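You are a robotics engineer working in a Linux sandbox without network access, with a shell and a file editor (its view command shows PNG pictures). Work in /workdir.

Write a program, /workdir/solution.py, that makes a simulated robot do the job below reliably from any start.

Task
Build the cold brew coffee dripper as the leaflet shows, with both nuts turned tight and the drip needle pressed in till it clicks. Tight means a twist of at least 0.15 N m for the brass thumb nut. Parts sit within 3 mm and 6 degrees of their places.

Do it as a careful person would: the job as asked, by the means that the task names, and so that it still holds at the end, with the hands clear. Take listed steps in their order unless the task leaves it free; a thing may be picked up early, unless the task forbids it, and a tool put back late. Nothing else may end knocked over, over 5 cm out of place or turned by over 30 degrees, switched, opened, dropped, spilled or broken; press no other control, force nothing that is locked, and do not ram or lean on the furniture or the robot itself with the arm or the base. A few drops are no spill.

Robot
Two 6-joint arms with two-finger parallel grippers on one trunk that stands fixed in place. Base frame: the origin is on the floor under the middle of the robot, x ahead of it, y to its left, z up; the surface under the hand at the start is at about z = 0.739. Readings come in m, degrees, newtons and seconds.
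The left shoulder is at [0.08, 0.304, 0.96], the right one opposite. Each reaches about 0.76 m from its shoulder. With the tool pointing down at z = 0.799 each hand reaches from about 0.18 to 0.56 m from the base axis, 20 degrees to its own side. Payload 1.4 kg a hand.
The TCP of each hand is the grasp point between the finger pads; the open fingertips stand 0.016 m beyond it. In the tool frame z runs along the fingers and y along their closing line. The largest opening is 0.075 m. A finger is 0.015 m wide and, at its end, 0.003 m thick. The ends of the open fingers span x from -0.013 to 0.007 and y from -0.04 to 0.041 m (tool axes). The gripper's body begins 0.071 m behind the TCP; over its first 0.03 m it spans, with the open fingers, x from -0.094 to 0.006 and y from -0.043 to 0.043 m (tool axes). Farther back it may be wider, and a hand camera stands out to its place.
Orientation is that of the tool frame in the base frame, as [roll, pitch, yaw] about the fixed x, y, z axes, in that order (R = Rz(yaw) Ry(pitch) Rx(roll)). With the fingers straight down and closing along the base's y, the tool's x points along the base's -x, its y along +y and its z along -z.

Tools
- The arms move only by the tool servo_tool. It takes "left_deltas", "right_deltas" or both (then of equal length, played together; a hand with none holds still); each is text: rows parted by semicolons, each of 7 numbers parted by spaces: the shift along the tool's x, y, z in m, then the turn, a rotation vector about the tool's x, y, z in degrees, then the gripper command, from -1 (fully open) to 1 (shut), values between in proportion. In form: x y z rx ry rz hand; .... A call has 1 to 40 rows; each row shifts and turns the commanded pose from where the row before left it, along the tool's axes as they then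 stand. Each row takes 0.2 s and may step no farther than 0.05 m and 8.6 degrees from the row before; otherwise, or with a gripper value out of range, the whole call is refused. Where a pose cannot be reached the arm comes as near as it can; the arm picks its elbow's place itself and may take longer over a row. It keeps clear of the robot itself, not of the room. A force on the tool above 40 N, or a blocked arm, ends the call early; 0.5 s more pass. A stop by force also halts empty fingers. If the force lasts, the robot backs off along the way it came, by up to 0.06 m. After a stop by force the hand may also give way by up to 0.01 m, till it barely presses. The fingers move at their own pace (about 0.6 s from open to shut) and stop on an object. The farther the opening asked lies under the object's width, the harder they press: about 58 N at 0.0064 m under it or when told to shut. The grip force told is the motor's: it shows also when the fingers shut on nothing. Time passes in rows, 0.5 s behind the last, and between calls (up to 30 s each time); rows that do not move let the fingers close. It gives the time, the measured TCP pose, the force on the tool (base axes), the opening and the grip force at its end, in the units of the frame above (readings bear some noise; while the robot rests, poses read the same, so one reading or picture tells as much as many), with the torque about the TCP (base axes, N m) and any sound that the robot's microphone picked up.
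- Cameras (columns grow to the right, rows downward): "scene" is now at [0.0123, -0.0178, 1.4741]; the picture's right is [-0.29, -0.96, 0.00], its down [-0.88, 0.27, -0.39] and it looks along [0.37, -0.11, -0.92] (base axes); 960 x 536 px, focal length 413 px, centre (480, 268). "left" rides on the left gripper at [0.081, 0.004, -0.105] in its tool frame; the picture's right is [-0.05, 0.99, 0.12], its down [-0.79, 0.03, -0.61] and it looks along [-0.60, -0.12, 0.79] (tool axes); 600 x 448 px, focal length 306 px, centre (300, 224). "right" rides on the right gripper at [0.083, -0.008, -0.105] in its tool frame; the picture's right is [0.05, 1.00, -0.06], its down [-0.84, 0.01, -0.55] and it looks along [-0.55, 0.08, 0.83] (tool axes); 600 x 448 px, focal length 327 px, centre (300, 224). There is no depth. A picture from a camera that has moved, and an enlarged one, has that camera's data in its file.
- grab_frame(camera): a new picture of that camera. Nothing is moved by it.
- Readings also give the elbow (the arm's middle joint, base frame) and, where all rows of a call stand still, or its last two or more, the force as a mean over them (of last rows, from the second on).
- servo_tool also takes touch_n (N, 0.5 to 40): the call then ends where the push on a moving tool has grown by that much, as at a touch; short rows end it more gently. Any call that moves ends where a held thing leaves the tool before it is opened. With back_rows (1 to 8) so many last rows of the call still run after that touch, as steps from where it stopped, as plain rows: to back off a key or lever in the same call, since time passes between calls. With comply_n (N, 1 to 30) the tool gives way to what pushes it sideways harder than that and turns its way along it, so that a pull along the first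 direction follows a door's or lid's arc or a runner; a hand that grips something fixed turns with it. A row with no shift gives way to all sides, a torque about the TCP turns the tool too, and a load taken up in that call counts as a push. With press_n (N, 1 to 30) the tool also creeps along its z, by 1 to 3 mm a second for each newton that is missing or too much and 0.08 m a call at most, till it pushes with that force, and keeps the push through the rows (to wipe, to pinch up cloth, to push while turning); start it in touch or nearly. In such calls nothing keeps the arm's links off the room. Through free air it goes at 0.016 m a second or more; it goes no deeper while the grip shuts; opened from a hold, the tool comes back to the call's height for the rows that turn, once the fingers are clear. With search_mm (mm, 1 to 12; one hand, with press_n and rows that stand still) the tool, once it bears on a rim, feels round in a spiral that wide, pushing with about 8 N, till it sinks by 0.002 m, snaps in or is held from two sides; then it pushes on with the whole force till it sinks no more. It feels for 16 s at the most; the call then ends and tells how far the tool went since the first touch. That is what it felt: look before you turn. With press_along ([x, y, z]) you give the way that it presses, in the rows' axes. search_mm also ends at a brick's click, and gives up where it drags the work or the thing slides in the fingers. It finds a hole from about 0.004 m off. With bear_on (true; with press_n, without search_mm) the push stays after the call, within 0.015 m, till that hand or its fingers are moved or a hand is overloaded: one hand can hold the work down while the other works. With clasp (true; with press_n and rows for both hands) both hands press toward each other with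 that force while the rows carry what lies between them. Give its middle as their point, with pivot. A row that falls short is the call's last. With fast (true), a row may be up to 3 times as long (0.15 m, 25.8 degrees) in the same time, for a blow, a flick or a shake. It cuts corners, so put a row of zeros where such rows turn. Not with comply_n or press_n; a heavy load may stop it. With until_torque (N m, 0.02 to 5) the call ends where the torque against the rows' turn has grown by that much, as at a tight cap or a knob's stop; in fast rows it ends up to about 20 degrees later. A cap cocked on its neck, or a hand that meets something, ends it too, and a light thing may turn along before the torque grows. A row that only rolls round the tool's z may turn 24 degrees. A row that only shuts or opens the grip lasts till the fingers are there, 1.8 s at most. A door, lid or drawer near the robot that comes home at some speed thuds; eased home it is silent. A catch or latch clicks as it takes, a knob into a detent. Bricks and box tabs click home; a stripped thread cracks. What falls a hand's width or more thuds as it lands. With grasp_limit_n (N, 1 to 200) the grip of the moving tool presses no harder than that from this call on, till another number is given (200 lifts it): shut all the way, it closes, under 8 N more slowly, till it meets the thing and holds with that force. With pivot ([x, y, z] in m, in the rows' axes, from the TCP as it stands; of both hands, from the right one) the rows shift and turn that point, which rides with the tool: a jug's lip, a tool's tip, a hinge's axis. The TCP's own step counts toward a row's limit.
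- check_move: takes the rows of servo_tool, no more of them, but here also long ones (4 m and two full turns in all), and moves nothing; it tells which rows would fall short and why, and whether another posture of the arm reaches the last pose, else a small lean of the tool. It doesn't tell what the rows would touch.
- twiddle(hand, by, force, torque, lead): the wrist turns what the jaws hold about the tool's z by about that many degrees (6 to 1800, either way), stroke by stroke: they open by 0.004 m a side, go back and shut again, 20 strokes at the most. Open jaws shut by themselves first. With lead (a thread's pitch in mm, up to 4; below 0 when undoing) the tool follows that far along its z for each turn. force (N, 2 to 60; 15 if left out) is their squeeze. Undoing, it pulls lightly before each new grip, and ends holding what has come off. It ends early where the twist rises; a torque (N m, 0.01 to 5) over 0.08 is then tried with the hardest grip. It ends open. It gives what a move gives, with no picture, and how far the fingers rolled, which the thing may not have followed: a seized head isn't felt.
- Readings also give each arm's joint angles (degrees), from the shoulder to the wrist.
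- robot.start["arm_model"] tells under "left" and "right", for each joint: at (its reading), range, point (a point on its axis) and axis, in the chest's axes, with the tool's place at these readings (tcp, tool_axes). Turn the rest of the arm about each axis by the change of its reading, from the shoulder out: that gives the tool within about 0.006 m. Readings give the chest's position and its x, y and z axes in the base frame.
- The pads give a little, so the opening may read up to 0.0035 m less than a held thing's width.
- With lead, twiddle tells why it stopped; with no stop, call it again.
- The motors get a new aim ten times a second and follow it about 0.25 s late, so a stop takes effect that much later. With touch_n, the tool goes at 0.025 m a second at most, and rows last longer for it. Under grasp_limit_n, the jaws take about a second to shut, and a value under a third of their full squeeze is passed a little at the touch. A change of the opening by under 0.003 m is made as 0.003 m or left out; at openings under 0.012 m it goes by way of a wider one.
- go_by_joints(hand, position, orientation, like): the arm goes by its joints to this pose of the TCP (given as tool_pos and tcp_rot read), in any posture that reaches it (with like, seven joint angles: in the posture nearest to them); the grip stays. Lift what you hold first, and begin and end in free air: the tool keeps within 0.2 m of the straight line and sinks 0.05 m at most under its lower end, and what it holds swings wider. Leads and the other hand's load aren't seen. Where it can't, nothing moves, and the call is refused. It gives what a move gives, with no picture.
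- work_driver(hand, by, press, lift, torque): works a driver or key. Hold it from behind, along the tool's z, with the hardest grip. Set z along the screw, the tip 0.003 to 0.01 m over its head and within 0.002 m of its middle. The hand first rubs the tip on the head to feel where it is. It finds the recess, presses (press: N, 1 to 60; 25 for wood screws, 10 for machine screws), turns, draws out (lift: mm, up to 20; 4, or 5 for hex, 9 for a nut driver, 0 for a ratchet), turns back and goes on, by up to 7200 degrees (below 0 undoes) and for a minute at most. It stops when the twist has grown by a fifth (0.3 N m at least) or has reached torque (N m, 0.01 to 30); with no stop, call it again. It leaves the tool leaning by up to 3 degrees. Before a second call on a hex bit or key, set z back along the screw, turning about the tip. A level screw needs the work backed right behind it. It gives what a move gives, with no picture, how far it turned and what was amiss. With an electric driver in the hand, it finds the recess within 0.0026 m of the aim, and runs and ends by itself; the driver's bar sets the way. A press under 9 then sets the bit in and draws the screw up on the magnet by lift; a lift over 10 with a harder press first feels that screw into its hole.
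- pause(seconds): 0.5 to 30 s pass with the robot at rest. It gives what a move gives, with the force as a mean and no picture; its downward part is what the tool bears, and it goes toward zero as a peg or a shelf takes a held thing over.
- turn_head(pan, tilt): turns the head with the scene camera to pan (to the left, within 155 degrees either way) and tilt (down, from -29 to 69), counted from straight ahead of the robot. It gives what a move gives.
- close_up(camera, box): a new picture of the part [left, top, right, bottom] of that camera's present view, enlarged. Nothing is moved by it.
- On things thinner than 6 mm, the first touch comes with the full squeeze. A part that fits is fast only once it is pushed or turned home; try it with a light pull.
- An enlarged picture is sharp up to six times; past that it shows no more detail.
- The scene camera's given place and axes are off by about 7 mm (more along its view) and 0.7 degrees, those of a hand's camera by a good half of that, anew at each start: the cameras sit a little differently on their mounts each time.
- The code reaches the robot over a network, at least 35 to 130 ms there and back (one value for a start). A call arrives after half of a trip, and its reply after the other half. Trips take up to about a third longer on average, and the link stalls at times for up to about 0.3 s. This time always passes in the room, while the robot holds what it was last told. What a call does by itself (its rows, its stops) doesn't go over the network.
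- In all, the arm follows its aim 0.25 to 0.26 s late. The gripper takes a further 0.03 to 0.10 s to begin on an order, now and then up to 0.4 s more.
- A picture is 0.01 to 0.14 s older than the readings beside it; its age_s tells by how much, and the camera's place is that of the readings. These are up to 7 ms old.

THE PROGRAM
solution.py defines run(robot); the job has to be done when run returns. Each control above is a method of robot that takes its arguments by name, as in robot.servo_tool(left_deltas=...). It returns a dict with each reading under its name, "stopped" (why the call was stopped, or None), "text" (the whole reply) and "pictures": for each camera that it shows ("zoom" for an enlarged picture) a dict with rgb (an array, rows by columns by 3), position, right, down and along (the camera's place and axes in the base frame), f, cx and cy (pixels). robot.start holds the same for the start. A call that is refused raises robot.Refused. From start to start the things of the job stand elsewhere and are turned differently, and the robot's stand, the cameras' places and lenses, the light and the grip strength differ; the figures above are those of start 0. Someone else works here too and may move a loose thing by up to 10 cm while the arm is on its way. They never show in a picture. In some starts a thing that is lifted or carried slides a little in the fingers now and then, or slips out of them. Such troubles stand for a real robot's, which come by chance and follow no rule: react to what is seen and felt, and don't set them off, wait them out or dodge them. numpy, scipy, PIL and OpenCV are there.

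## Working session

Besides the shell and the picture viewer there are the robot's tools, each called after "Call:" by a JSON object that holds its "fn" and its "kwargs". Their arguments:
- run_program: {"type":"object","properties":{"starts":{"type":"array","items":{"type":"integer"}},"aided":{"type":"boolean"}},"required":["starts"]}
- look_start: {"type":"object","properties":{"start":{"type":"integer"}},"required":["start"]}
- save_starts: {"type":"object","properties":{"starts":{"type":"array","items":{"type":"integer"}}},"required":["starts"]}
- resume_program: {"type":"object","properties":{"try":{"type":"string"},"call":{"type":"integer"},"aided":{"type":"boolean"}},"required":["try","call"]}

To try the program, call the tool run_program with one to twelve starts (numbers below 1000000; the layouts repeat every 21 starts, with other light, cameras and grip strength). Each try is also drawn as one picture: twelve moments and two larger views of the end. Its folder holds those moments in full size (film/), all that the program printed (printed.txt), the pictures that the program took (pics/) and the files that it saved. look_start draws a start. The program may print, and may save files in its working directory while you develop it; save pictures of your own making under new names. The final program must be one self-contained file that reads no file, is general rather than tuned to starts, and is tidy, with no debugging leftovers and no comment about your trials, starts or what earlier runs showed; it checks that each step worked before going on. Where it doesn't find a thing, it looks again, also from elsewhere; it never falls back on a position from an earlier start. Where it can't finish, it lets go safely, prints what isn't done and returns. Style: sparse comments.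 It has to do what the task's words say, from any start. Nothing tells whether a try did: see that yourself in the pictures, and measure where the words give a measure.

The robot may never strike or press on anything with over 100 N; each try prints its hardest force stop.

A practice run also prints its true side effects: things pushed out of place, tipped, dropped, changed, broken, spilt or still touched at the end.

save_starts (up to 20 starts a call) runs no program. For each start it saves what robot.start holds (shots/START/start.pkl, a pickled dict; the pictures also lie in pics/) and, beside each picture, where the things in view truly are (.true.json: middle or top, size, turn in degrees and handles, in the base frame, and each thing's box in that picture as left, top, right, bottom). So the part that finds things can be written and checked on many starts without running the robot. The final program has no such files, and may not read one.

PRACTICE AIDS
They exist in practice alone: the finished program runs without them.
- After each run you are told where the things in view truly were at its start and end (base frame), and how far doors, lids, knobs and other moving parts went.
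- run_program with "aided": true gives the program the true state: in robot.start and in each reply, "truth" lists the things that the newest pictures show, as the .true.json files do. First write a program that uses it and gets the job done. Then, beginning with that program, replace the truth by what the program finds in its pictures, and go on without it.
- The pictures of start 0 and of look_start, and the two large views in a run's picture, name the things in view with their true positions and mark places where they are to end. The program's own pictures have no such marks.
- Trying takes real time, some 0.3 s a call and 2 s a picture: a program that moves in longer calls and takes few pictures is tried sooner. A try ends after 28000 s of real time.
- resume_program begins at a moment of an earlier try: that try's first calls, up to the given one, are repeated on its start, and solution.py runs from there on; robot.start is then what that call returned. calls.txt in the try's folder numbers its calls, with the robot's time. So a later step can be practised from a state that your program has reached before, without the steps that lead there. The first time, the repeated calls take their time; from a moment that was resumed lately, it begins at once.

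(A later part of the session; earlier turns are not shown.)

```bash
cd /workdir && cat src/k_build.py
```

```text
from j_choose import *


# ---------------------------------------------------------------- building

NUDGED, MOVED, ASKEW = spread(1.5, 0, 0, 1), spread(6, 0, 0, 4), spread(8, 9, 4, 4)
RATTLED = spread(0.6, 0.2, 0.25, 0.7)
SWAYED, TIPPED, SPRING_BACK = np.array([1.2, 1.2, 2.5]) * DEG, np.array([4, 3, 2.5]) * DEG, 0.5 * DEG
# How far a part may sit off in the fingers: across the pads, along the closing line and along its own axis.
PINCHED = np.array([1.2 * MM, 0.4 * MM, 1.2 * MM, 0.01, 0.02, 0.01])
SLID = np.array([3 * MM, 0.3 * MM, 3 * MM, 0.02, 0.07, 0.02])


class NutTurner:
    """Runs a nut down its stud stroke by stroke, tightens it and sets the tower straight again."""

    def __init__(self, job, nut):
        self.job, self.nut, self.size = job, nut, MM * job.world.scale
        self.width = GRIPS['nut'][0] * self.size
        self.opening = self.width + 0.018
        holds = [hold for hold in styles('nut', job.world.scale)[0][1::2] if hold[2, 2] < -0.3]
        ways = [(arm, hold, self.swing(arm, hold)) for arm in job.arms for hold in holds]
        self.arm, self.hold, angles = max(ways, key=lambda way: len(way[2]) * way[1][2, 2] ** 2)
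        if len(angles) < 8:
            raise Setback('no hand can turn the nut')
        self.first, self.last = angles[-1], angles[1]
        note('screw', self.arm.name, 'lean', np.arccos(-self.hold[2, 2]) / DEG, 'sweep', (self.first - self.last) / DEG)  # DEV

    def swing(self, arm, hold):
        """The widest stretch of turns about the upright through which the arm can hold the nut in this way."""
        bottom = self.job.seat[:3, 3] - UP * NUT_TRAVEL * self.size
        angles = bearing(arm.name, bottom) + np.arange(-120, 121, 4) * DEG
        room, free = Room(self.job.world, arm, [self.nut], alone=True), True
        for rise in (0, 20 * MM):
            q = arm.posture(frame(bottom + UP * rise) @ frame(R=rz(angles)) @ hold)
            free &= (arm.leeway(q) > 2.5 * DEG) & (room.clearance(q, self.opening) > 1 * MM + rise / 4)
        return max(np.split(angles, np.flatnonzero(~free)), key=len)[1:]

    @property
    def height(self):
        """Of the nut over the shelf, in mm."""
        return self.job.offset(self.nut)[2] + NUT_TRAVEL

    def at(self, angle):
        lower = self.height - np.clip(self.height - 2.5, 0, NUT_TRAVEL)
        return frame(self.nut.position - UP * lower * self.size) @ frame(R=rz(angle)) @ self.hold

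    @property
    def angle(self):
        middle = (self.first + self.last) / 2
        return middle + wrap(yaw_of(self.arm.tool(self.arm.aim) @ inv(self.hold)) - middle)

    def arc(self, end, pace):
        rows = np.arange(2 + int(abs((end - self.angle) / pace / self.hold[2, 2])))
        speed = np.minimum(np.minimum(rows, rows[::-1]) + 0.6, 2)
        return self.at(self.angle + (end - self.angle) * np.cumsum(speed) / speed.sum())

    def sweep(self, opening, pace, **options):
        self.arm.follow(self.arm.posture(self.arc(self.last, pace)), opening, fast=True, **options)

    def reach_back(self):
        """Returns with the open fingers lifted, so that they don't drag on the shelf."""
        poses = self.arc(self.first, 18 * DEG)
        self.arm.follow(self.arm.posture(np.r_[raised(poses, 6 * MM), poses[-1:]]), self.opening, fast=True)

    def turn(self, angle, shift=0):
        T = self.arm.tool(self.arm.aim)
        axis = (T @ inv(self.hold))[:3, 3]
        self.arm.line(shifted(swung(T, rz(angle), axis), shift), step=0.004)

    def look(self):
        self.nut.loosen(spread(0.2, 0.5, 0, 0))
        self.job.inspect(self.arm, self.nut, spread(0.7, 2, 0, 0))
        import dev; dev.truth(self.job)  # DEV
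        if self.job.tower.leans:
            raise Setback('the dripper leans')

    def check_grip(self):
        if self.arm.gap < self.width - 3 * MM or self.arm.squeeze < 1:
            raise Setback("the nut isn't between the fingers")

    def run_down(self):
        """Strokes till the twist rises; the last ones are slow and light, to spare the thread."""
        turns = (self.first - self.last) / (2 * np.pi)
        for _ in range(int((max(self.height, 0) / PITCH + 3) / turns)):
            before = self.height
            try:
                if before > 1.7:
                    self.sweep(self.width - 2.2 * MM, 17 * DEG, until_torque=0.16)
                else:
                    self.sweep(0, 9 * DEG, until_torque=0.12, grasp_limit_n=12)
            except Stopped:
                return
            note('  stroke', before, self.arm.torque, self.arm.gap / MM, self.arm.squeeze, (apply(self.arm.pose(), TIPS) - apply(self.at(self.last), TIPS)) / MM)  # DEV
            self.check_grip()
            self.nut.local = raised(self.nut.local, -min(PITCH * turns, before) * MM)
            self.reach_back()
            if before > 2.5 >= self.height:
                self.job.call('pause', seconds=0.5)
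                self.look()
        raise Setback('the nut turns without getting tight')

    def tighten(self):
        self.arm.jaws(0, 40)
        self.check_grip()
        for k in range(20):
            self.turn(-1.2 * DEG)
            note('  tighten', self.arm.twisting, self.arm.torque, yaw_of(self.arm.read) / DEG)  # DEV
            if not (k - 9) * 0.025 < self.arm.twisting < TIGHT:
                break
        return self.arm.twisting >= TIGHT

    def misfit(self):
        """The turn about the nut and the shift that would set the upper shelf squarely over the base."""
        job, shelf = self.job, self.job.tower.top_shelf
        job.tower.loosen(SWAYED * (0.4, 0.4, 1))
        shelf.loosen(RATTLED)
        job.look_at_dripper(self.arm)
        turn = wrap(yaw_of(job.base.pose()) - yaw_of(shelf.pose()), np.pi) + SPRING_BACK
        along = job.base.pose()[:3, 0] * job.step.x * self.size
        shift = (job.base.position + along - shelf.position - rz(-turn) @ along) * (1, 1, 0)
        import dev; note('  misfit', turn / DEG, shift / MM)  # DEV
        return turn, shift

    def straighten(self):
        for _ in range(3):
            self.arm.ease()
            turn, shift = self.misfit()
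            if abs(turn) < 0.8 * DEG and norm(shift) < 2 * MM:
                return
            self.turn(turn, shift * (norm(shift) > 2 * MM))
            note('  back', self.arm.twisting, self.arm.torque)  # DEV

    def run(self):
        job, arm = self.job, self.arm
        job.park(*set(job.arms) - {arm})
        job.go(arm, arm.posture(raised(self.at(self.first), 0.016)), self.opening)
        try:
            for _ in range(4):
                self.look()
                arm.settle(self.at(self.first), 1.5 * MM)
                self.run_down()
                if self.tighten():
                    break
                arm.ease(self.opening)
                self.reach_back()
            else:
                raise Setback("the nut doesn't get tight")
            self.straighten()
        finally:
            arm.ease(self.opening)
            arm.line(raised(arm.tool(arm.aim), 0.018))
            job.confirm(arm, self.nut)
        self.misfit()  # DEV
        if self.height > 3:
            raise Setback('the nut has jammed over the shelf')


class Builder(Planner):
    @property
    def clicked(self):
        return 'click' in self.heard or 'snap' in self.heard

    def give_up(self, thing, why):
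        if thing not in self.built:
            thing.lose()
        raise Astray(why)

    def tell_ends_apart(self, pictures, thing):
        """From afar, a fallen part looks much the same end for end."""
        def support(pose):
            thing.lay(pose, ASKEW / 2)
            return self.world.fit(pictures, [thing]).support()[0]

        T, centre = thing.pose(), apply(thing.place(), UP * thing.shape.skin[:, 2].mean())
        twins = [swung(T, rot(np.pi * unit(axis)), centre) for axis in (UP, UP - T[2, 2] * T[:3, 2])]
        thing.lay(max([T] + twins, key=support), ASKEW / 2)

    def look_at_part(self, arm, thing, planned):
        """Finds exactly where the part is, which has to be near the pose that was planned for."""
        free = spread(1, 1, 1, thing.kind in SYMMETRY or thing.fallen) > 0
        thing.loosen(NUDGED / 3 * free)
        pictures = self.pictures(arm, thing.corners)
        if thing.fallen:
            self.tell_ends_apart(pictures, thing)
        if not self.sight(pictures, [thing], {thing: MOVED * free}, {thing: ASKEW * free}):
            self.give_up(thing, f'the {thing.kind} is no longer where it was')
        if np.max(np.divide(gap_between(planned, thing.pose()), (0.012, 6 * DEG))) > 1:
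            raise Astray(f'the {thing.kind} has been moved')

    def take_hold(self, thing, grasp):
        """Closes the fingers on the part, and returns the tool's pose in the part's frame."""
        arm, planned = grasp.arm, thing.pose()
        hold, clear = inv(planned) @ grasp.tool, inv(planned) @ grasp.clear
        self.park(*set(self.arms) - {arm})
        self.go(arm, arm.posture(grasp.clear), grasp.opening)
        self.look_at_part(arm, thing, planned)
        arm.line(thing.pose() @ clear)
        with arm.way_back():
            if arm.posture(grasp.tool)[2] < STRETCHED:
                arm.line(thing.pose() @ blend(clear, hold, 0.5))
                self.look_at_part(arm, thing, planned)
            arm.settle(thing.pose() @ hold, 1.4 * MM, 0.007 * unit((grasp.clear - grasp.tool)[:3, 3]))
            gap = arm.jaws(0)
            miss = (inv(thing.pose() @ hold) @ arm.pose())[:3, 3]
            note(' gap', gap / MM, grasp.width / MM, miss / MM)  # DEV
            if abs(gap + MM - grasp.width) > 4 * MM or gap < EMPTY:
                arm.jaws(grasp.opening)
                self.give_up(thing, f'the fingers missed the {thing.kind}')
        return squared(hold @ frame(miss * (1, 0, 1)))

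    def drag(self, thing, arm, tool, way):
        planned = thing.pose()
        self.park(*set(self.arms) - {arm})
        self.go(arm, arm.posture(raised(tool, 0.03)), 0)
        self.look_at_part(arm, thing, planned)
        tool = thing.pose() @ inv(planned) @ tool
        try:
            arm.line(raised(tool, 0.02), tool, shifted(tool, way), step=0.004)
        finally:
            arm.line(raised(arm.tool(arm.aim), 0.04))
            thing.lose()
        self.search()

    def let_go(self, grasp):
        grasp.arm.ease(grasp.opening)
        grasp.arm.line(shifted(grasp.arm.tool(grasp.arm.aim), (grasp.clear - grasp.tool)[:3, 3]))

    def draw_out(self, arm, rack, rise):
        """A part that binds takes the light rack along, so it is set square to the rack first and rocked if need be."""
        thing, flat, top = arm.load, rack.pose(), rack.corners[:, 2].max()
        foot, askew = thing.position, wrap(yaw_of(flat) - yaw_of(thing.pose()), np.pi / 2)
        start = swung(arm.tool(arm.aim), rz(0.7 * askew * (thing.kind in SYMMETRY)), foot)
        import dev; first = arm.tool(arm.aim) if getattr(dev, 'NOALIGN', 0) else start  # DEV
        for rock in np.arange(4) * 1.5 * DEG:
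            keep, start = start, start if rock else first  # DEV
            way = [raised(swung(start, rot(rock * heading(2 * k)), foot), rise * k / 8) for k in range(6 * bool(rock))]
            arm.line(start, *way, raised(start, rise), step=0.005)
            start = keep  # DEV
            rack.loosen(spread(3, 6, 4, 2))
            fit = self.world.fit(self.pictures(arm, rack.corners), [rack])
            lift = apply(rack.place(self.world.outcome(fit)), rack.shape.corners)[:, 2].max() - top
            dev.sighted(self, [p for p, _ in fit.views], [rack], [(0,)], fit); note('  rack lifted', lift / MM, askew / DEG, self.world.outcome(fit)[rack.own] / spread(1, 1, 1, 1))  # DEV
            rack.lay(flat, NUDGED)
            if lift < 7 * MM or fit.support()[0] < 0.5:
                return

    def pick(self, thing, grasp):
        arm, hold, rack = grasp.arm, self.take_hold(thing, grasp), self.world.one('rack')
        thing.put(arm, inv(hold), PINCHED, frame(apply(hold, (0, 0, 0.012)), np.c_[np.cross(hold[:3, 1], UP), hold[:3, 1], UP]))
        arm.load = thing
        if not (rack.lost or thing.fallen) and rack.is_under(thing.middle):
            self.draw_out(arm, rack, grasp.rise)
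        else:
            arm.line(raised(arm.tool(arm.aim), grasp.rise), step=0.008)

    def set_upright(self, thing, grasp):
        hold = self.take_hold(thing, grasp)
        try:
            grasp.arm.line(thing.nominal() @ hold, step=0.002)
            self.tower.straighten()
        finally:
            self.let_go(grasp)
        self.look_at_dripper(grasp.arm)

    def holding(self, grasp, T):
        """The tool pose, near the planned one, that has the held part at T or turned to an equal pose."""
        thing = grasp.arm.load
        in_hand = inv(grasp.arm.pose()) @ thing.pose()
        yaw = yaw_of(inv(T) @ grasp.tool @ in_hand)
        if thing.kind in SYMMETRY:
            yaw -= wrap(yaw, SYMMETRY[thing.kind])
        return T @ frame(R=rz(yaw)) @ inv(in_hand)

    def look_at_tower(self, pictures):
        others = [t for t in self.built if t.kind not in (*GLASS, 'filter', 'nut') and t not in self.mates]
        others = sorted(others, key=lambda t: -t.corners[:, 2].max() - 0.03 * (t.kind == 'shelf'))[:4]
        things = list(dict.fromkeys(self.mates + others + [self.base]))
        doubts = [dict.fromkeys(things, k * RATTLED) | {self.base: shift, self.tower: sway}
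                  for k, shift, sway in ((1, NUDGED, SWAYED / 4), (2, MOVED, SWAYED), (3, NUDGED, TIPPED))]
        return self.sight(pictures, things, *doubts)

    def look_at_dripper(self, *arms):
        corners = np.vstack([t.corners for t in [self.base] + self.built])
        self.look_at_tower([self.close_up(camera, corners) for camera in [arm.name for arm in arms] + ['scene']])
        import dev; dev.truth(self); note('  sway', *[self.world.belief.x[t.own] / spread(1, 1, 1, 1) for t in self.tower.parts if t.kind == 'shelf'])  # DEV

    def look_at_load(self, pictures, thing):
        behind_glass = thing.kind == 'needle' and norm(self.offset(thing)) < self.step.entry
        slid = SLID * np.repeat((1, 0.15 if thing.kind == 'nut' else 1), 3)
        if not self.sight(pictures, [thing], {thing: slid}, {thing: 3 * slid}, least=0.45, toll=0.12 if behind_glass else 0.03):
            raise Setback(f"the {thing.kind} isn't seen in the fingers")

    def look_at_work(self, arm):
        thing, entry = arm.load, raised(self.seat, self.step.snug * MM)
        pictures = self.pictures(arm, np.vstack([thing.corners, apply(entry, 1.2 * thing.shape.corners * (1, 1, -0.2)),
                                                 apply(entry, SHAPES['lid'].corners * (1.6, 1.6, -1.6))]))
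        if not self.look_at_tower(pictures):
            raise Astray("the dripper isn't where it was")
        if self.tower.leans:
            raise Setback('the dripper leans')
        self.look_at_load(pictures, thing)

    def inspect(self, arm, thing, *doubts):
        """Whether a part that has been let go is seen about where it belongs."""
        self.base.loosen(NUDGED / 5)
        pictures = self.pictures(arm, np.vstack([t.corners for t in [thing] + self.mates]))
        self.look_at_tower(pictures)
        seen = self.sight(pictures, [thing], *[{thing: doubt} for doubt in doubts], least=0.45)
        note('  seated', seen, self.offset(thing), tilt_of(thing.pose()) / DEG)  # DEV
        return seen

    def sits(self, thing):
        if thing.kind == 'needle':
            return self.clicked
        foot = apply(thing.place(), thing.shape.corners * (1, 1, 0))
        return norm(self.offset(thing)[:2]) < 5 and foot[:, 2].max() - self.seat[2, 3] < 4.5 * MM

    def has_caught(self, arm):
        """Whether the held nut has caught its thread, in which case a short pull lifts the post too."""
        nut, post, start = arm.load, self.mates[0], arm.tool(arm.aim)
        arm.line(raised(start, 7 * MM), step=0.003)
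        pictures = self.pictures(arm, np.vstack([nut.corners, post.corners]))
        lifted = {post: spread(1, 6, 1, 1), self.tower.top_shelf: spread(1, 3, 2.5, 1), self.tower: SWAYED}
        seen = self.sight(pictures, [post, self.tower.top_shelf, self.base], {self.tower: SWAYED}, lifted)
        caught = not seen or nut.position[2] < post.corners[:, 2].max() + 2 * MM
        note('  pressed: caught?', caught, seen, nut.position[2] - post.corners[:, 2].max())  # DEV
        if caught:
            arm.line(start, step=0.003)
            self.tower.straighten()
        return caught

    def insert(self, grasp):
        """Lines the held part up over its seat and lowers it till it is home."""
        arm, thing, step, size = grasp.arm, grasp.arm.load, self.step, MM * self.world.scale
        offset = partial(self.offset, thing)

        def over(height, aside=0):
            return shifted(self.holding(grasp, raised(self.seat, height * size)), aside)

        def line_up(aside):
            for k in range(4):
                arm.stroke(over(step.snug + 4.5, aside))
                self.look_at_work(arm)
                note('  lined up', offset(), gap_between(over(0), arm.pose())[1] / DEG)  # DEV
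                if max(norm(offset()[:2] - aside[:2] / MM), gap_between(over(0), arm.pose())[1] / (0.7 * DEG)) < 1 + k / 4:
                    return
                arm.learn()

        def lower(aside):
            for height in (*np.arange(step.snug - 3.5, 1, -7), *[-1.5] * (step.kind != 'needle')):
                arm.line(over(height, aside), step=0.002)
                note('  down', height, offset(), arm.force)  # DEV
                if offset()[2] > height + 2.8 or norm(offset()[:2] - aside[:2] / MM) > 3.5:
                    break
            if step.kind == 'needle':
                self.look_at_work(arm)
            return offset()[2] < min(step.snug - 2, 8) and norm(offset()[:2]) < 5

        def home():
            return self.clicked if step.kind == 'needle' else offset()[2] < 2.5

        def push_home(stray):
            """Pushes ever harder till the needle clicks, or gently till another part is down."""
            for _ in range({'needle': 12, 'shelf': 1}.get(step.kind, 3)):
                if home() or norm(offset()[:2]) > stray or abs(arm.force[2]) > HARDEST_PUSH:
                    break
                arm.press(over(offset()[2] - 1), self.seat[:3, 3], 4)
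                note('  pressed', offset(), arm.force, arm.trim / DEG)  # DEV
            return home()

        for attempt in range(6):
            self.look_at_work(arm)
            too_deep = Room(self.world, arm).gaps(arm.balls(arm.posture(over(2)))[:FINGER_BALLS]).min() < 0
            if too_deep or np.max(np.divide(gap_between(over(0), grasp.tool), (0.015, 5 * DEG))) > 1:
                raise Setback(f'the {thing.kind} has shifted in the fingers')
            above = over(max(offset()[2], step.entry + 8))
            aside = 1.3 * MM * (attempt > 1) * heading(2.4 * (attempt + self.setbacks))
            arm.line(above)
            with arm.way_back():
                line_up(aside)
                self.heard = ''
                if lower(aside) and push_home(8 + attempt):
                    return
                arm.ease()
                if step.kind == 'nut' and self.has_caught(arm):
                    return
                arm.line(above, step=0.008)
        raise Setback(f"the {thing.kind} doesn't go into its place")

    def set_down(self, grasp):
        arm, thing = grasp.arm, grasp.arm.load
        with suppress(Setback):
            self.look_at_load(self.pictures(arm, thing.corners), thing)
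        with arm.way_back():
            arm.line(*[self.holding(grasp, raised(grasp.part, height)) for height in (0.008, -0.001)], step=0.004)

    def leave(self, arm, T, home):
        """Has the arm's load stand at T, turned about its own axis as it was held."""
        thing, arm.load = arm.load, None
        T = T @ frame(R=rz(yaw_of(inv(T) @ thing.pose())))
        if home:
            local = inv(self.base.pose()) @ T
            thing.put(self.base, frame(local[:3, 3] / self.world.scale, local[:3, :3]), spread(0.4, 0.4, 0.2, 1))
        else:
            thing.lay(T if T[2, 2] < 0.5 else frame((*T[:2, 3], self.world.table), rz(yaw_of(T))), spread(2, 0, 0, 1))

    def deliver(self, grasp):
        arm, thing = grasp.arm, grasp.arm.load
        self.go(arm, arm.posture(raised(grasp.tool, grasp.rise)))
        (self.insert if grasp.home else self.set_down)(grasp)
        self.leave(arm, self.seat if grasp.home else grasp.part, grasp.home)
        self.let_go(grasp)
        if grasp.home:
            self.confirm(arm, thing)

    def confirm(self, arm, thing):
        """A part that was felt going home but doesn't show there counts as in its seat unless the table shows it."""
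        if self.inspect(arm, thing, spread(1.5, 2.5, 2, 2), spread(3, 7, 6, 4)):
            return
        local = thing.local
        self.park(*self.arms)
        thing.lose()
        Finder(self.world, self.mosaic()).review()
        if thing.lost:
            thing.put(self.base, local, 2 * RATTLED)

    def advance(self):
        """Takes the next action of the present step."""
        things = [t for t in self.world.all(self.step.kind) if t not in self.built]
        there = [t for t in things if t.parent is self.base]
        loaded = [arm for arm in self.arms if arm.load]
        if self.base.lost or all(t.lost for t in things):
            raise Astray(f"the {'base' if self.base.lost else self.step.kind} isn't to be seen")
        if self.tower.leans:
            self.park(*self.arms)
            self.look_at_dripper()
        righting = self.tower.leans and self.plan_righting()
        if righting:
            self.set_upright(*righting)
        elif loaded:
            self.deliver(self.plan_leaving(loaded[0], 2.5 * self.setbacks))
        elif there and self.sits(there[0]):
            if self.step.kind == 'nut':
                NutTurner(self, there[0]).run()
            self.built.append(there[0])
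        else:
            self.fetch(there or [t for t in things if not t.lost])

    def fetch(self, things):
        plan = self.plan({t: self.takings(t) for t in things}, self.stops(things[0]))
        plan = plan or self.plan_pinch(things[0]) or self.plan_shift(things[0]) or self.plan_room(things[0])
        if plan:
            thing, taking, leaving = plan
            self.pick(thing, taking)
            return self.deliver(leaving)
        plan = not things[0].parent and self.plan_drag(things[0])
        if not plan:
            raise Setback(f'the {self.step.kind} is out of reach')
        self.drag(things[0], *plan)

    def recover(self, setback):
        """Finds out how things stand after a setback."""
        self.call('pause', seconds=0.5)
        for arm in self.arms:
            arm.stay()
        for arm in self.arms:
            thing = arm.load
            if thing and arm.gap < EMPTY:
                fell_in = thing.kind == self.step.kind and norm(self.offset(thing)[:2]) < 12
                self.leave(arm, self.seat, True)
                if not (fell_in and self.inspect(arm, thing, spread(1.5, 2.5, 2, 2), spread(4, 12, 10, 4))):
                    thing.lose()
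        if isinstance(setback, Astray) or not any(arm.load for arm in self.arms):
            self.search()
        if isinstance(setback, Astray) and not self.base.lost:
            self.look_at_dripper()

    def do_step(self):
        step, setback, self.setbacks, self.heard = self.step, None, 0, ''
        import dev; dev.checkpoint(self)  # DEV
        for _ in range(16):
            try:
                if setback:
                    self.recover(setback)
                    setback = None
                self.advance()
            except Setback as error:
                note('SETBACK', repr(error)); dev.setback(self)  # DEV
                setback, self.setbacks = error, self.setbacks + 1
            if step in STEPS[:len(self.built)]:
                return
        raise setback or Setback(f"the {step.kind} doesn't get to its place")

    def stand_back(self):
        """Puts down whatever is held and takes both hands away from the work."""
        for arm in self.arms * 2:
            with suppress(Setback):
                if arm.load:
                    self.deliver(self.plan_leaving(arm, 100))
                self.park(arm)


def run(robot):
    import dev; robot = dev.Rec(robot)  # DEV
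    job = Builder(robot)
    try:
        job.survey()
        for _ in STEPS:
            job.do_step()
        print('The dripper is built.')
    except Setback as setback:
        print(f'Stopped, as {setback}. Not done:', ', '.join(step.kind for step in STEPS[len(job.built):]))
    job.stand_back()
    import dev; dev.final(job)  # DEV
```

```bash
cd /workdir && cat src/h_arm.py src/i_sight.py
```

```text
from g_plan import *


# ---------------------------------------------------------------- moving

class Setback(Exception):
    """A step didn't go as planned and has to be begun again."""


class Stopped(Setback):
    """The robot ended a move early."""


class Astray(Setback):
    """A thing isn't where it was thought to be."""


class Arm(Limb):
    """Moves by true poses, which it turns into the poses that have to be commanded."""

    FRICTION = np.array([0.05, 0.3, 0.12, 0.45, 0.45, 0.48]) * DEG
    LAG = np.array([0, 0, 0, 0.45, 0.45, 0.45])
    STIFFNESS = np.array([400, 400, 400, 10, 10, 10])

    def connect(self, call):
        self.call, self.opening, self.load = call, OPEN, None
        self.command = self.read
        self.relax()

    def relax(self):
        """Takes the place where the arm has got to as the place where it is meant to be."""
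        self.meant, self.sense, self.trim = self.q, np.zeros(6), np.zeros(6)

    @property
    def aim(self):
        """The true posture that the present command stands for."""
        return self.meant + self.error(self.levers_at(self.meant))

    @property
    def parked(self):
        a = SIDE[self.name] * 65 * DEG
        return inverse(self.name, frame(shoulder(self.name) + 0.25 * heading(a) + UP * 0.05, tool_axes(a, 0)))

    def send(self, commands, **options):
        """Each command is a pose or a new opening of the fingers."""
        rows, now, stride = [], self.command, np.array([0.048, 8.3 * DEG]) * (3 if options.get('fast') else 1)
        for T in commands:
            if np.isscalar(T):
                self.opening, T = T, now
            last, count = now, 1 + int(np.max(gap_between(now, T) / stride))
            for k in range(count):
                D = inv(now) @ blend(last, T, (k + 1) / count)
                shift, turn = D[:3, 3].round(4), (rotvec(D[:3, :3]) / DEG).round(2)
                now = now @ frame(shift, rot(turn * DEG))
                rows.append((' '.join(f'{value:.4f}' for value in (*shift, *turn, 1 - 2 * self.opening / OPEN)), now))
        for k in range(0, len(rows), 40):
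            texts, poses = zip(*rows[k:k + 40])
            self.call('servo_tool', **{self.name + '_deltas': '; '.join(texts)}, **options)
            self.command = poses[-1]

    def stay(self):
        """Makes the place where the arm stands its command."""
        self.command = self.read
        self.relax()
        position, orientation, like = self.told
        with suppress(Setback):
            self.call('go_by_joints', hand=self.name, position=position, orientation=orientation, like=like)

    def follow(self, postures, opening=None, **options):
        """Goes through these true postures, one in each row, with each joint's command ahead by its friction and lag."""
        aims = []
        for q in self.angles_to_read(np.array(postures)):
            self.sense, self.meant = np.clip(self.sense + (q - self.meant) / (0.25 * DEG), -1, 1), q
            aims.append(q + self.sense * self.FRICTION + self.trim)
        aims += self.LAG * np.diff(aims, axis=0, append=aims[-1:])
        self.send([opening] * (opening is not None) + list(forward(self.name, np.clip(aims, JOINT_LOW, JOINT_HIGH))), **options)

    def travel(self, path):
        postures = []
        for a, b in zip(path, path[1:]):
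            stretch = self.subdivide(np.array([a, b]), 0.032 if self.load else 0.042, 7.5 * DEG)
            postures += [(2 * a + stretch[1]) / 3, *(stretch[1:-1]), (stretch[-2] + 2 * b) / 3, b]
        self.trim = np.zeros(6)
        self.follow(postures + postures[-1:])

    def straight(self, start, *poses, step):
        """Postures from pose to pose, at most `step` apart."""
        way = []
        for A, B in zip((start,) + poses, poses):
            count = 1 + int(np.max(np.divide(gap_between(A, B), (step, 6 * DEG))))
            way += [blend(A, B, (k + 1) / count) for k in range(count)]
        return list(self.posture(np.array(way)))

    def line(self, *poses, step=0.012, **options):
        postures = self.straight(self.tool(self.aim), *poses, step=step)
        self.follow(postures + postures[-1:], **options)

    def stroke(self, T, run_up=0.007 * UP):
        """Comes to T with every joint from one side. What that misses by repeats, and is allowed for from then on."""
        start = self.posture(shifted(T, run_up)) + np.array([0.35, 0, 0, 0, -0.7, 0.7]) * DEG
        postures = self.straight(self.tool(self.aim), self.tool(start), step=0.01)
        self.follow(postures + list(start + np.outer((0, 0.35, 0.65, 0.87, 1, 1), self.posture(T) - start)))

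    def learn(self):
        self.trim = np.clip(self.trim + 0.8 * (self.meant - self.q), -1.5 * DEG, 1.5 * DEG)

    def settle(self, T, within, run_up=0.007 * UP):
        for k in range(4):
            self.stroke(T, run_up)
            miss = apply(self.pose(), TIPS) - apply(T, TIPS)
            note('   settle', miss / MM, gap_between(T, self.pose())[1] / DEG, self.trim / DEG)  # DEV
            if norm(miss) < within * (1 + k / 3):
                return
            if norm(miss) > 6 * MM:
                raise Setback("something is in the hand's way")
            self.learn()

    @contextmanager
    def way_back(self):
        """If the work inside fails, takes the hand straight back to where that began."""
        start = self.tool(self.aim)
        try:
            yield
        except Setback:
            with suppress(Setback):
                self.ease()
                self.line(start, step=0.008)
            raise

    def jaws(self, opening, squeeze=200):
        self.send([opening], grasp_limit_n=squeeze)
        return self.gap

    def ease(self, *opening):
        """Takes the strain out of the joints, so that the hand doesn't jump when the fingers open."""
        self.relax()
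        self.send([blend(self.command, self.read, 0.5), self.read, self.read, *opening])

    def wind_up(self, q, point):
        """How far the soft joints' commands must lead for each newton of straight downward push at a point."""
        _, points, axes = chain(self.name, q)
        return -np.cross(axes, point - points)[..., 2] / self.STIFFNESS

    def press(self, T, point, more):
        """Aims at T and pushes down on the point by so many newtons more."""
        q = self.posture(T)
        self.trim = self.trim + more * self.wind_up(q, point)
        self.trim[3:] += 0.5 * np.clip(self.meant - self.q, -DEG, DEG)[3:]
        self.follow([q] * 3)

    @property
    def twisting(self):
        """The clockwise torque on what is held: the mean of what the wrist's lag and the motors tell beyond friction."""
        axes = chain(self.name, self.q)[2][4:, 2]
        by_lag = -axes @ ((self.meant + self.trim - self.q) * self.STIFFNESS)[4:] / (axes @ axes)
        return (by_lag + self.torque[2] - self.FRICTION[5] * self.STIFFNESS[5]) / 2
from h_arm import *


# ---------------------------------------------------------------- looking

LOOKOUTS = np.array([(4, 7, 91, 81, 0, -9), (-8, -10, 107, 66, -12, -35), (-22, 49, 27, 72, 0, 0), (-46, 1, 97, 78, 3, 41)])


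class Observer:
    """Keeps the world's belief in step with what the cameras show."""

    def __init__(self, robot):
        self.robot, self.world = robot, World(robot.start, Arm)
        self.arms = list(self.world.arms.values())
        self.views = {name: Picture(data, name) for name, data in robot.start['pictures'].items()}
        self.heard, self.setbacks = '', 0
        for arm in self.arms:
            arm.connect(self.call)

    def call(self, tool, **arguments):
        try:
            reply = getattr(self.robot, tool)(**arguments)
        except self.robot.Refused as refusal:
            raise Setback(f'the robot refused {tool}: {refusal}') from refusal
        self.heard += str(reply.get('heard', ''))
        if 'left_tool_pos' in reply:
            for arm in self.arms:
                arm.take_readings(reply)
        if tool == 'servo_tool' and (reply['stopped'] or 'out of reach' in reply['text']):
            for arm in self.arms:
                arm.berth += 5 * MM * (f'{arm.name} hand out of reach' in reply['text'])
                arm.stay()
            raise Stopped(reply['stopped'] or 'the arm fell short')
        return reply

    def whole(self, camera):
        self.raw = self.call('grab_frame', camera=camera)['pictures'][camera]
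        self.views[camera] = Picture(self.raw, camera)
        return self.views[camera]

    def close_up(self, camera, points):
        """An enlarged picture of these points."""
        view, arm = self.views[camera], self.world.arms.get(camera)
        P = apply(inv(arm.pose() @ arm.mount if arm else self.world.camera(view)), points)
        uv = np.clip(view.project(P), 0, view.size)
        half = view.size / 2 * np.clip(np.max((np.ptp(uv, axis=0) + 30) / view.size), 0.4 if arm else 0.2, 1)
        if half[0] > 0.42 * view.size[0]:
            return self.whole(camera)
        middle = np.clip((uv.min(0) + uv.max(0)) / 2, half, view.size - half)
        box = [float(value) for value in (*(middle - half), *(middle + half))]
        return Picture(self.call('close_up', camera=camera, box=box)['pictures']['zoom'], camera)

    def mosaic(self):
        """The whole table, from enlarged parts of the scene camera's view."""
        view = self.whole('scene')
        near = view.project(apply(inv(view.told), (0.16, 0, self.world.table)))[1]
        half, tiles = view.size / 6, []
        for row in (1, 2.85):
            for column in (-1.88, 0, 1.88):
                middle = np.clip((view.size[0] / 2 + column * half[0], near - row * half[1]), half, view.size - half)
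                box = [float(value) for value in (*(middle - half), *(middle + half))]
                tiles.append(self.call('close_up', camera='scene', box=box)['pictures']['zoom'])
        return Picture(stitch(self.raw, tiles), 'scene')

    def pictures(self, arm, points):
        """Close-ups from the arm's camera and, unless the points are hidden from it, from the scene camera."""
        scene = self.views['scene']
        seen = unhidden(apply(inv(self.world.camera(scene)), evenly(points, 60)), self.world.blockers(scene, self.world.things))
        return [self.close_up(camera, points) for camera in (arm.name, 'scene')[:1 + (seen.mean() > 0.1)]]

    def sight(self, pictures, things, *doubts, least=0.55, toll=0.03):
        """Fits the things to the pictures; each doubt tells how far some things may have shifted."""
        world, tried = self.world, []
        before = world.belief.P.copy()
        for k, doubt in enumerate(({}, *doubts)):
            world.belief.P = before.copy()
            for thing, sigma in doubt.items():
                thing.loosen(sigma)
            fit = world.fit(pictures, things)
            expected = 8 + sum(len(t.support) * CLARITY.get(things[t.index].kind, 1) for t in fit.traces)
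            tried.append((np.prod(fit.support()) / expected - toll * k, fit, world.belief.P))
            if tried[-1][0] > 0.74 - 0.08 * k and fit.x @ fit.x < 12 + 20 * k:
                break
        mark, fit, world.belief.P = max(tried, key=lambda row: row[0])
        import dev; dev.sighted(self, pictures, things, tried, fit)  # DEV
        if mark < least - 0.03 * min(self.setbacks, 5):
            world.belief.P = before
            return False
        world.accept(fit)
        return True

    def go(self, arm, goal, opening=None):
        """Takes the arm to a posture, round whatever is in the way."""
        gap = arm.gap if opening is None else max(arm.gap, opening)
        load = np.zeros((0, 4))
        if arm.load:
            load = with_radii(apply(inv(arm.pose()) @ arm.load.place(), evenly(arm.load.shape.skin, 90)), 1 * MM)
        path = Room(self.world, arm).route(arm.aim, goal, gap, load)
        if path is None:
            raise Setback('there is no free way for the arm')
        arm.opening = arm.opening if opening is None else opening
        arm.travel(path)

    def park(self, *arms):
        for arm in arms:
            if np.abs(arm.aim - arm.parked).max() > 0.2:
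                self.go(arm, arm.parked, None if arm.load else OPEN)

    def look_around(self, arm, stray=0):
        """Looks over the table from several postures, which also tells the arm's joint errors."""
        world, side = self.world, SIDE[arm.name]
        for q in LOOKOUTS * (side, 1, 1, 1, 1, side):
            q = (q + world.rng.normal(0, stray, 6) * (1, 0, 0, 0, 0, 1) - world.rng.uniform(0, stray) * np.eye(6)[3]) * DEG
            if arm.leeway(q) < 0 or Room(world, arm).clearance(q, OPEN) < 0.025:
                continue
            self.go(arm, q)
            picture = self.whole(arm.name)
            back = inv(world.camera(picture))
            seen = [t for t in world.known() if t.kind not in (*FITTINGS, *GLASS) and picture.shows(apply(back, t.middle), 25)]
            seen = sorted(seen, key=lambda t: -t.shape.reach / norm(apply(back, t.middle)))[:8]
            if seen:
                self.sight([picture], seen, {}, {})
            if len(world.known()) < len(world.things):
                Finder(world, picture).find_lost()
        self.park(arm)

    def survey(self):
        world = self.world
        for arm in self.arms:
            world.fit_fingers(self.views[arm.name])
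            arm.travel([arm.aim, arm.parked])
        self.call('turn_head', pan=0, tilt=56)
        self.call('pause', seconds=0.5)
        finder = Finder(world, self.mosaic())
        finder.find_lost()
        for arm in self.arms:
            self.look_around(arm)
        finder.find_lost(lenient=True)
        unseen = [t for t in world.things if t.lost and t.kind not in FITTINGS]
        for thing in unseen:
            thing.lose()
        if unseen:
            self.search()
        world.belief.loosen(SCALE, 0.008)

    def search(self):
        """Looks over the table from the head and, while a part is missing, with the hands' cameras."""
        def missing():
            return {t.kind for t in self.world.things if t.lost and t.astray}

        self.park(*self.arms)
        finder = Finder(self.world, self.mosaic())
        finder.review()
        for arm in self.arms:
            if missing() and not arm.load:
                self.look_around(arm, min(6 * self.setbacks + 4, 22))
        finder.find_lost(lenient=True, kinds=missing())
```

```bash
cd /workdir && cat src/j_choose.py && cat exp/mock.py
```

```text
from i_sight import *


# ---------------------------------------------------------------- choosing what to move where

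LIFT = 0.016
SLENDER = ('long', 'needle')


def costs_of(grasps):
    return np.array([g.cost for g in grasps])


def outward(p):
    return bearing('left' if p[1] > 0 else 'right', p)


class Tower:
    """The posts and what they carry. Each storey can tip, shear and twist in the play of its posts."""

    STOREYS = (('long', 26, 145), ('short', 155, 225))

    def __init__(self, base):
        self.base, self.belief = base, base.world.belief

    @property
    def parts(self):
        parts = [t for t in self.base.world.things if t.parent is self.base and t.kind not in ('cup', 'beaker', 'funnel')]
        return sorted(parts, key=lambda t: -t.local[2, 3])

    @property
    def top_shelf(self):
        return next(t for t in self.parts if t.kind == 'shelf')

    @property
    def leans(self):
        return any(norm(self.belief.x[t.own[:2]]) > 6 * MM for t in self.parts if t.kind == 'shelf')

    def loosen(self, sigma):
        for posts, foot, top in self.STOREYS:
            ways = np.zeros((3, len(self.belief.x)))
            for part in self.parts:
                x, _, z = part.local[:3, 3] / MM
                if part.kind == posts:
                    moves = [(0, foot - z, 0, 1, 0, 0), (z - foot, 0, 0, 0, 1, 0), (0, 0, 0, x / (foot - top), 0, 0.5)]
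                elif z > top - 20:
                    moves = [(0, foot - z, 0, 1, 0, 0), (top - foot, 0, 0, 0, 0, 0), (0, x, 0, 0, 0, 1)]
                else:
                    continue
                ways[:, part.own] = moves * np.repeat((MM, 1), 3) @ np.kron(np.eye(2), part.local[:3, :3])
            self.belief.P += (ways.T * np.square(sigma)) @ ways

    def straighten(self):
        for part in self.parts:
            self.belief.fade(part.own, spread(0.5, 0.2, 0.2, 1))
        self.loosen(np.full(3, 0.4 * DEG))


class Planner(Observer):
    def __init__(self, robot):
        super().__init__(robot)
        self.base, self.built = self.world.one('base'), []
        self.tower = Tower(self.base)

    @property
    def step(self):
        return STEPS[len(self.built)]

    @property
    def mates(self):
        return [self.built[k] for k in self.step.on] or [self.base]

    @property
    def seat(self):
        """Where the part of this step belongs, going by the parts that take it."""
        step, mates = self.step, self.mates
        T = self.base.pose() @ frame(np.array([step.x, 0, step.z]) * MM * self.world.scale)
        if step.on:
            tops = [apply(t.place(), UP * t.shape.height) for t in mates]
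            T[:2, 3] = np.mean(tops, 0)[:2]
            if len(mates) == 2:
                T[:3, :3] = rz(np.arctan2(*(tops[1] - tops[0])[1::-1]))
            elif step.kind == 'short':
                T[:3, :3] = rz(yaw_of(mates[0].pose()))
        return T

    @property
    def headroom(self):
        return (self.step.entry * self.world.scale + 14) * MM

    def offset(self, thing):
        """How far the part is from the seat, in mm at nominal size."""
        return (thing.position - self.seat[:3, 3]) / MM / self.world.scale

    def grasps(self, thing, T, rise, home=False, without=(), **how):
        return [Grasps(Room(self.world, arm, [thing, *without], alone=True), thing, T, rise, home, **how) for arm in self.arms]

    def takings(self, thing, **how):
        rise = self.headroom if thing.parent else {'long': 0.024, 'needle': 0.026}.get(thing.kind, LIFT)
        return self.grasps(thing, thing.pose(), rise, **how)

    def free_spots(self, thing, radius, elbow_room):
        """Places on the table, the handiest first."""
        world = self.world
        grid = grid_over([(0.26, -0.56), (0.54, 0.56)], 0.035) + UP * world.table
        free = Room(world, self.arms[0], [thing], alone=True).gaps(with_radii(grid + UP * 0.012, 0.0), 0.2)
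        free = np.minimum(free, world.inside_table(grid)) - radius
        appeal = np.minimum(free, elbow_room) - 0.15 * np.linalg.norm(grid[:, :2] - (0.38, 0), axis=1) - (free < 0.012)
        while appeal.max() > -0.5:
            spot = grid[np.argmax(appeal)]
            appeal[np.linalg.norm(grid - spot, axis=1) < 0.08] = -1
            yield spot

    def stands(self, thing, elbow_room=0.06):
        """Poses in which a part stands firmly on the table."""
        stances = [] if thing.kind in SLENDER else turns(frame(), SYMMETRY.get(thing.kind, 0.1), 46 * DEG)
        return islice((shifted(T, p) for p in self.free_spots(thing, thing.shape.radius, elbow_room) for T in stances), 12)

    def beds(self, thing):
        """Poses in which a part can be laid on its side."""
        for stance in toppled(thing.kind, self.world.scale)[:1]:
            for p in islice(self.free_spots(thing, thing.shape.reach, 0.06), 3):
                yield from (shifted(T, p) for T in turns(frame(R=rz(outward(p))) @ stance, 2 * np.pi, 61 * DEG))

    def on_edge(self, thing, T):
        """The part tipped away from the robot, but only so far that it rocks back to T when let go."""
        shape, a = thing.shape, outward(T[:3, 3])
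        foot = np.max(shape.corners[shape.corners[:, 2] < SLACK] @ T[:3, :3].T @ heading(a))
        edge, tip = T[:3, 3] + foot * heading(a), min(np.arctan(foot / shape.skin[:, 2].mean()) / 2, 24 * DEG)
        return swung(T, rot(tip * heading(a + np.pi / 2)), edge)

    def stops(self, thing):
        """The grasps at the seat and at places on the way, each with what it costs to go on from there."""
        leavings = self.grasps(thing, self.seat, self.headroom, True)
        through = costs_of(leavings)
        yield leavings, 0
        for T in (*self.stands(thing), *(self.beds(thing) if thing.fallen else ())):
            ways = [self.grasps(thing, T, LIFT)]
            onward = np.min(costs_of(ways[0]) + through) + 2
            if thing.fallen and T[2, 2] > 0.5:
                ways.append(self.grasps(thing, self.on_edge(thing, T), LIFT))
            for leavings in ways:
                through = np.minimum(through, costs_of(leavings) + onward)
                yield leavings, onward

    def plan(self, takings, stops):
        """The cheapest way to bring one of the things to one of the stops: the thing and its two grasps."""
        best, enough = (np.inf,), min(g.cost.min() for pair in takings.values() for g in pair)
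        for rank, (leavings, onward) in enumerate(stops if np.isfinite(enough) else ()):
            for thing in takings:
                for taking, leaving in zip(takings[thing], leavings):
                    whim = self.world.rng.uniform(0, 1.5 * max(0, self.setbacks - 1), len(taking.cost))
                    cost = taking.cost + leaving.cost + onward + whim
                    k = np.argmin(cost)
                    if cost[k] < best[0]:
                        best = (cost[k], thing, taking.best[k], leaving.best[k])
            enough += 1 if rank else 6 + min(12, *(g.cost.min() for g in leavings))
            if best[0] <= enough:
                break
        note('plan', list(takings)[0].kind, best[0], *([best[2].arm.name, (best[2].arm.posture(best[2].tool) / DEG).round(), 'lean', np.arccos(-best[2].tool[2, 2]) / DEG, np.arccos(-best[3].tool[2, 2]) / DEG, 'home' if best[3].home else best[3].part[:3, 2:].T.ravel()] if len(best) > 1 else []))  # DEV
        return best[1:]

    def plan_pinch(self, thing):
        """A plan to bring a hollow part nearer by its rim, which reaches farther than a grasp across it."""
        if thing.kind not in HOLLOW:
            return ()
        pinches, room = rim_pinches(thing.kind, self.world.scale), Room(self.world, self.arms[0], [thing], alone=True)
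        takings, holds = self.takings(thing, holds=pinches, width=RIM), np.array([squared(T) for T in pinches])
        for taking, (k, hold) in product(takings, enumerate(holds)):
            tipped = apply(taking.best[k].tool @ inv(hold), thing.shape.skin * self.world.scale)
            taking.cost[k] += 0 if room.gaps(with_radii(tipped, 3 * MM)).min() > 0 else np.inf
        return self.plan({thing: takings}, ((self.grasps(thing, T, LIFT, holds=holds, width=RIM), 0) for T in self.stands(thing)))

    def plan_shift(self, thing):
        """A plan to move a toppled part to a handier place, held wherever the fingers can get at it."""
        if not thing.fallen:
            return ()
        places = [(leavings[0].pose, onward) for leavings, onward in self.stops(thing) if 0 < onward < np.inf]
        for width, holds in odd_holds(thing.kind, self.world.scale):
            grasps = partial(self.grasps, thing, rise=LIFT, holds=holds, width=width)
            plan = self.plan({thing: grasps(thing.pose())}, ((grasps(T), onward) for T, onward in places))
            if plan:
                return plan
        return ()

    def plan_room(self, thing):
        """A plan to set aside a part that keeps the hands from this one or from its seat."""
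        def cost(without):
            rest = costs_of(self.grasps(thing, self.seat, self.headroom, True, without)).min() if walled_in else through
            return np.min(costs_of(self.takings(thing, without=without)) + rest)

        through = np.min([costs_of(leavings) + onward for leavings, onward in self.stops(thing)], 0)
        walled_in = np.isinf(through.min())
        spot = self.seat[:3, 3] if walled_in else thing.middle
        others = [t for t in self.world.loose() if t.kind not in (*FITTINGS, *SLENDER) and t is not thing]
        others = sorted(others, key=lambda t: norm((t.middle - spot)[:2]) - t.shape.height / 2)[:5]
        for count in (1, 2, 3):
            groups = {group: cost(group) for group in combinations(others, count)}
            for other in dict.fromkeys(t for group in sorted(groups, key=groups.get) if groups[group] < 50 for t in group):
                plan = self.plan({other: self.takings(other)}, ((self.grasps(other, T, LIFT), 0) for T in self.stands(other, 0.13)))
                if plan:
                    return plan
        return ()

    def plan_drag(self, thing, count=5000):
        """An arm, the pose in which its shut fingers bear on a low part, and the way along which they draw it."""
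        world, rng, skin = self.world, self.world.rng, apply(thing.place(), thing.shape.skin)
        found = [(np.inf,)]
        for arm in self.arms if thing.fallen or thing.shape.height < 1.4 * thing.shape.radius else ():
            room, out = Room(world, arm, [thing], alone=True), bearing(arm.name, thing.middle)
            axes = tool_axes(rng.normal(out, 0.3, count), rng.uniform(0, 1.2, count)) @ rz(rng.integers(-1, 2, count) * np.pi / 2)
            tools = frame(rng.choice(skin, count) + rng.normal(0, 5 * MM, (count, 3)), axes) @ frame(-TIPS)
            tools = tools[arm.leeway(arm.posture(raised(tools, 0.02))) > 2 * DEG]
            tools = tools[arm.leeway(arm.posture(tools)) > 2 * DEG]

            def depth(poses):
                return -room.only(thing, thing.pose()).gaps(moved_balls(poses, hand_balls(0))).min(-1, initial=1)

            tools = tools[np.maximum(depth(raised(tools, 4 * MM)), depth(raised(tools, 12 * MM))) < 0][:500]
            for way in 0.045 * rz(out + np.arange(12) * np.pi / 6)[..., 0]:
                free = [room.gaps(with_radii(skin + t * way, 0.0)).min() for t in (0, 0.3, 0.6, 1)]
                if min(free[1:]) < min(free[0] - MM, 0) or world.inside_table(thing.middle + way) < 0.08:
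                    continue
                bite = np.minimum([depth(shifted(tools, t * way)) for t in (0.1, 0.17)], 5 * MM).mean(0)
                q = arm.posture(np.array([shifted(tools[bite > 2.5 * MM], t * way) for t in (0, 0.5, 1)]))
                usable = np.all((arm.leeway(q) > 2 * DEG) & (room.clearance(q, 0) > 3 * MM), 0)
                remote = abs(norm((thing.middle + way - shoulder(arm.name))[:2]) - 0.36) - min(free[-1], 0.025)
                found += [(remote - 8 * b, arm, T, way) for b, T in zip(bite[bite > 2.5 * MM][usable], arm.tool(q[0, usable]))]
        note('drag', thing.kind, len(found))  # DEV
        return min(found, key=lambda row: row[0])[1:]

    def plan_righting(self):
        """A part and a grasp by which a free hand can bring the leaning tower upright."""
        parts = self.tower.parts
        for thing in [t for t in parts if t in self.built and t.kind not in ('filter', 'nut', 'needle')]:
            takings = self.grasps(thing, thing.pose(), 0)
            for arm, taking in zip(self.arms, takings):
                taking.cost += np.inf if arm.load else 0
            plan = self.plan({thing: takings}, [(self.grasps(thing, thing.nominal(), 0, without=parts), 0)])
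            if plan:
                return plan[:2]
        return ()

    def plan_leaving(self, arm, reluctance):
        """How the held part can be left as it now sits in the fingers: in its seat, or else on the table."""
        thing, room = arm.load, Room(self.world, arm, alone=True)
        as_held = partial(Grasps, room, thing, holds=np.array([inv(thing.pose()) @ arm.pose()]), width=arm.gap + MM)
        ways = [(6 + k / 2, as_held(T, LIFT)) for k, T in enumerate(self.stands(thing))]
        ways += [(14, as_held(self.on_edge(thing, T), LIFT)) for T in self.stands(thing)]
        ways += [(18, as_held(T, LIFT)) for T in self.beds(thing)]
        if thing.kind == self.step.kind and not self.base.lost:
            ways.append((reluctance + 20 * self.tower.leans, as_held(self.seat, self.headroom, True)))
        if not any(np.isfinite(grasps.cost[0]) for _, grasps in ways):
            raise Setback(f'there is no way to put the {thing.kind} down')
        extra, grasps = min(ways, key=lambda way: way[0] + way[1].cost[0])
        note('leaving', thing.kind, extra + grasps.cost[0], grasps.best[0].home)  # DEV
        return grasps.best[0]
"""Kinematic stand-in for the robot, with perfect sight: tests planning and routing."""
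import sys; sys.path[:0]=['/workdir/exp','/workdir/tools','/workdir/src']
from mkw import *
from k_build import *
import dev,time,traceback
from scipy.spatial.transform import Rotation
class Fake:
    def __init__(s,w):
        s.w=w;s.T={h:a.read.copy() for h,a in w.arms.items()};s.g={h:.075 for h in SIDE};s.t=0;s.n=0;s.job=None;s.width=.024;s.low=9
    def true(s,h):
        a=s.w.arms[h];q=inverse(h,s.T[h]);return a.tool(q+a.error(a.levers_at(q)))
    def reply(s):
        r=dict(stopped=None,text='',heard='click' if max(abs(a.trim[1]) for a in s.w.arms.values())>.002 else '')
        for h in SIDE: r.update({h+'_tool_pos':s.T[h][:3,3].copy(),h+'_tcp_rot':Rotation.from_matrix(s.T[h][:3,:3]).as_euler('xyz',degrees=True),h+'_finger_gap':s.g[h],h+'_grip_force':9,h+'_contact_force':[0,0,0],h+'_ft_torque':[0,0,0],h+'_joint angles':0})
        return r
    def servo_tool(s,**kw):
        s.n+=1;s.t+=.6
        if kw.get('grasp_limit_n')==12: return dict(s.reply(),stopped='torque')
        for h in SIDE:
            for row in kw[h+'_deltas'].split(';') if h+'_deltas' in kw else ():
                v=np.array(row.split(),float);assert norm(v[:3])<=.05 and norm(v[3:6])<=8.6*(3 if kw.get('fast') else 1) and abs(v[6])<=1
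                s.T[h]=s.T[h]@frame(v[:3],rot(v[3:6]*DEG));s.g[h]=(1-v[6])*.0375;s.t+=.2
                if v[6]==1: s.g[h]=s.width-.001
        return s.reply()
    def go_by_joints(s,**kw): return s.reply()
    class Refused(Exception): pass
    def pause(s,**kw): return s.reply()
class Mock(Builder):
    def __init__(s,lay):
        w=s.world=true_world(lay);s.robot=Fake(w);s.arms=list(w.arms.values());s.heard='';s.setbacks=0
        for a in s.arms: a.__class__=Arm;a.levers=a.levers_at(a.q);a.squeeze=0;a.connect(s.call)
        s.base,s.built=w.one('base'),[];s.tower=Tower(s.base)
        setup(s)
    def pictures(s,*a): return []
    close_up=pictures
    def sight(s,*a,**k): return True
    def take_hold(s,t,g): s.robot.width=g.width;return Builder.take_hold(s,t,g)
    def drag(s,t,arm,tool,way):
        T=t.pose();Builder.drag(s,t,arm,tool,way);r=(apply(tool,TIPS)-t.middle)[:2];rho=t.shape.reach*.55
        t.lay(frame(t.middle+way*.8,rz((r[0]*way[1]-r[1]*way[0])/(r@r+rho**2)*.7))@shifted(T,-t.middle),np.zeros(6));note('plan drag','%d,%d,%d'%(*t.middle[:2]/MM,np.arctan2(*t.pose()[1::-1,2])/DEG))
    def search(s):
        s.park(*s.arms)
        for t in s.world.things:
            if t.lost and t.last is not None: t.lay(t.last,np.zeros(6))
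        if s.setbacks>2: raise KeyError('too many setbacks')
import os
def setup(j):
    w=j.world;dx=float(os.environ.get('DX',0))*MM;rng=np.random.default_rng(int(os.environ.get('SEED',0))+int(j.base.position[0]*1e5))
    for a in j.arms: w.belief.x[a.footing]=(dx,0,0,0,-1.2*DEG,0)
    for kind in os.environ.get('TOPPLE','').split():
        t=w.one(kind);S=toppled(kind,w.scale)
        for _ in range(300):
            T=frame((rng.uniform(.25,.62),rng.uniform(-.5,.5),w.table),rz(rng.uniform(0,7)))@S[rng.integers(len(S))]
            P=apply(T,t.shape.skin*w.scale)
            if Room(w,j.arms[0],[t],True).gaps(with_radii(P,0.)).min()>.006 and w.inside_table(P).min()>0: break
        t.lay(T,np.zeros(6))
Arm.twisting=property(lambda s:.3)
def one(lay):
    dev.OUT=open(f'/tmp/mock_{lay}.txt','w');dev.checkpoint=lambda j:None;t0=time.time();j=Mock(lay);e=''
    try:
        for _ in STEPS: j.do_step()
        j.stand_back()
    except KeyError as x: e=str(x)
    except Setback as x: e=str(x)
    except Exception: e=traceback.format_exc()[-700:]
    txt=open(f'/tmp/mock_{lay}.txt').read().splitlines()
    return '%d built %d sim %.0f calls %d cpu %.0f %s'%(lay,len(j.built),j.robot.t,j.robot.n,time.time()-t0,e)+''.join('\n      '+l for l in dict.fromkeys(txt) if l.startswith(' plan') and 'home' not in l or 'SETBACK' in l or l.startswith(' plan') and float(l.split()[2])>9)
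if __name__=='__main__':
    from multiprocessing import Pool
    with Pool(2) as P:
        for r in P.imap(one,[int(a) for a in sys.argv[1:]] or range(21)): print(r,flush=True)
```

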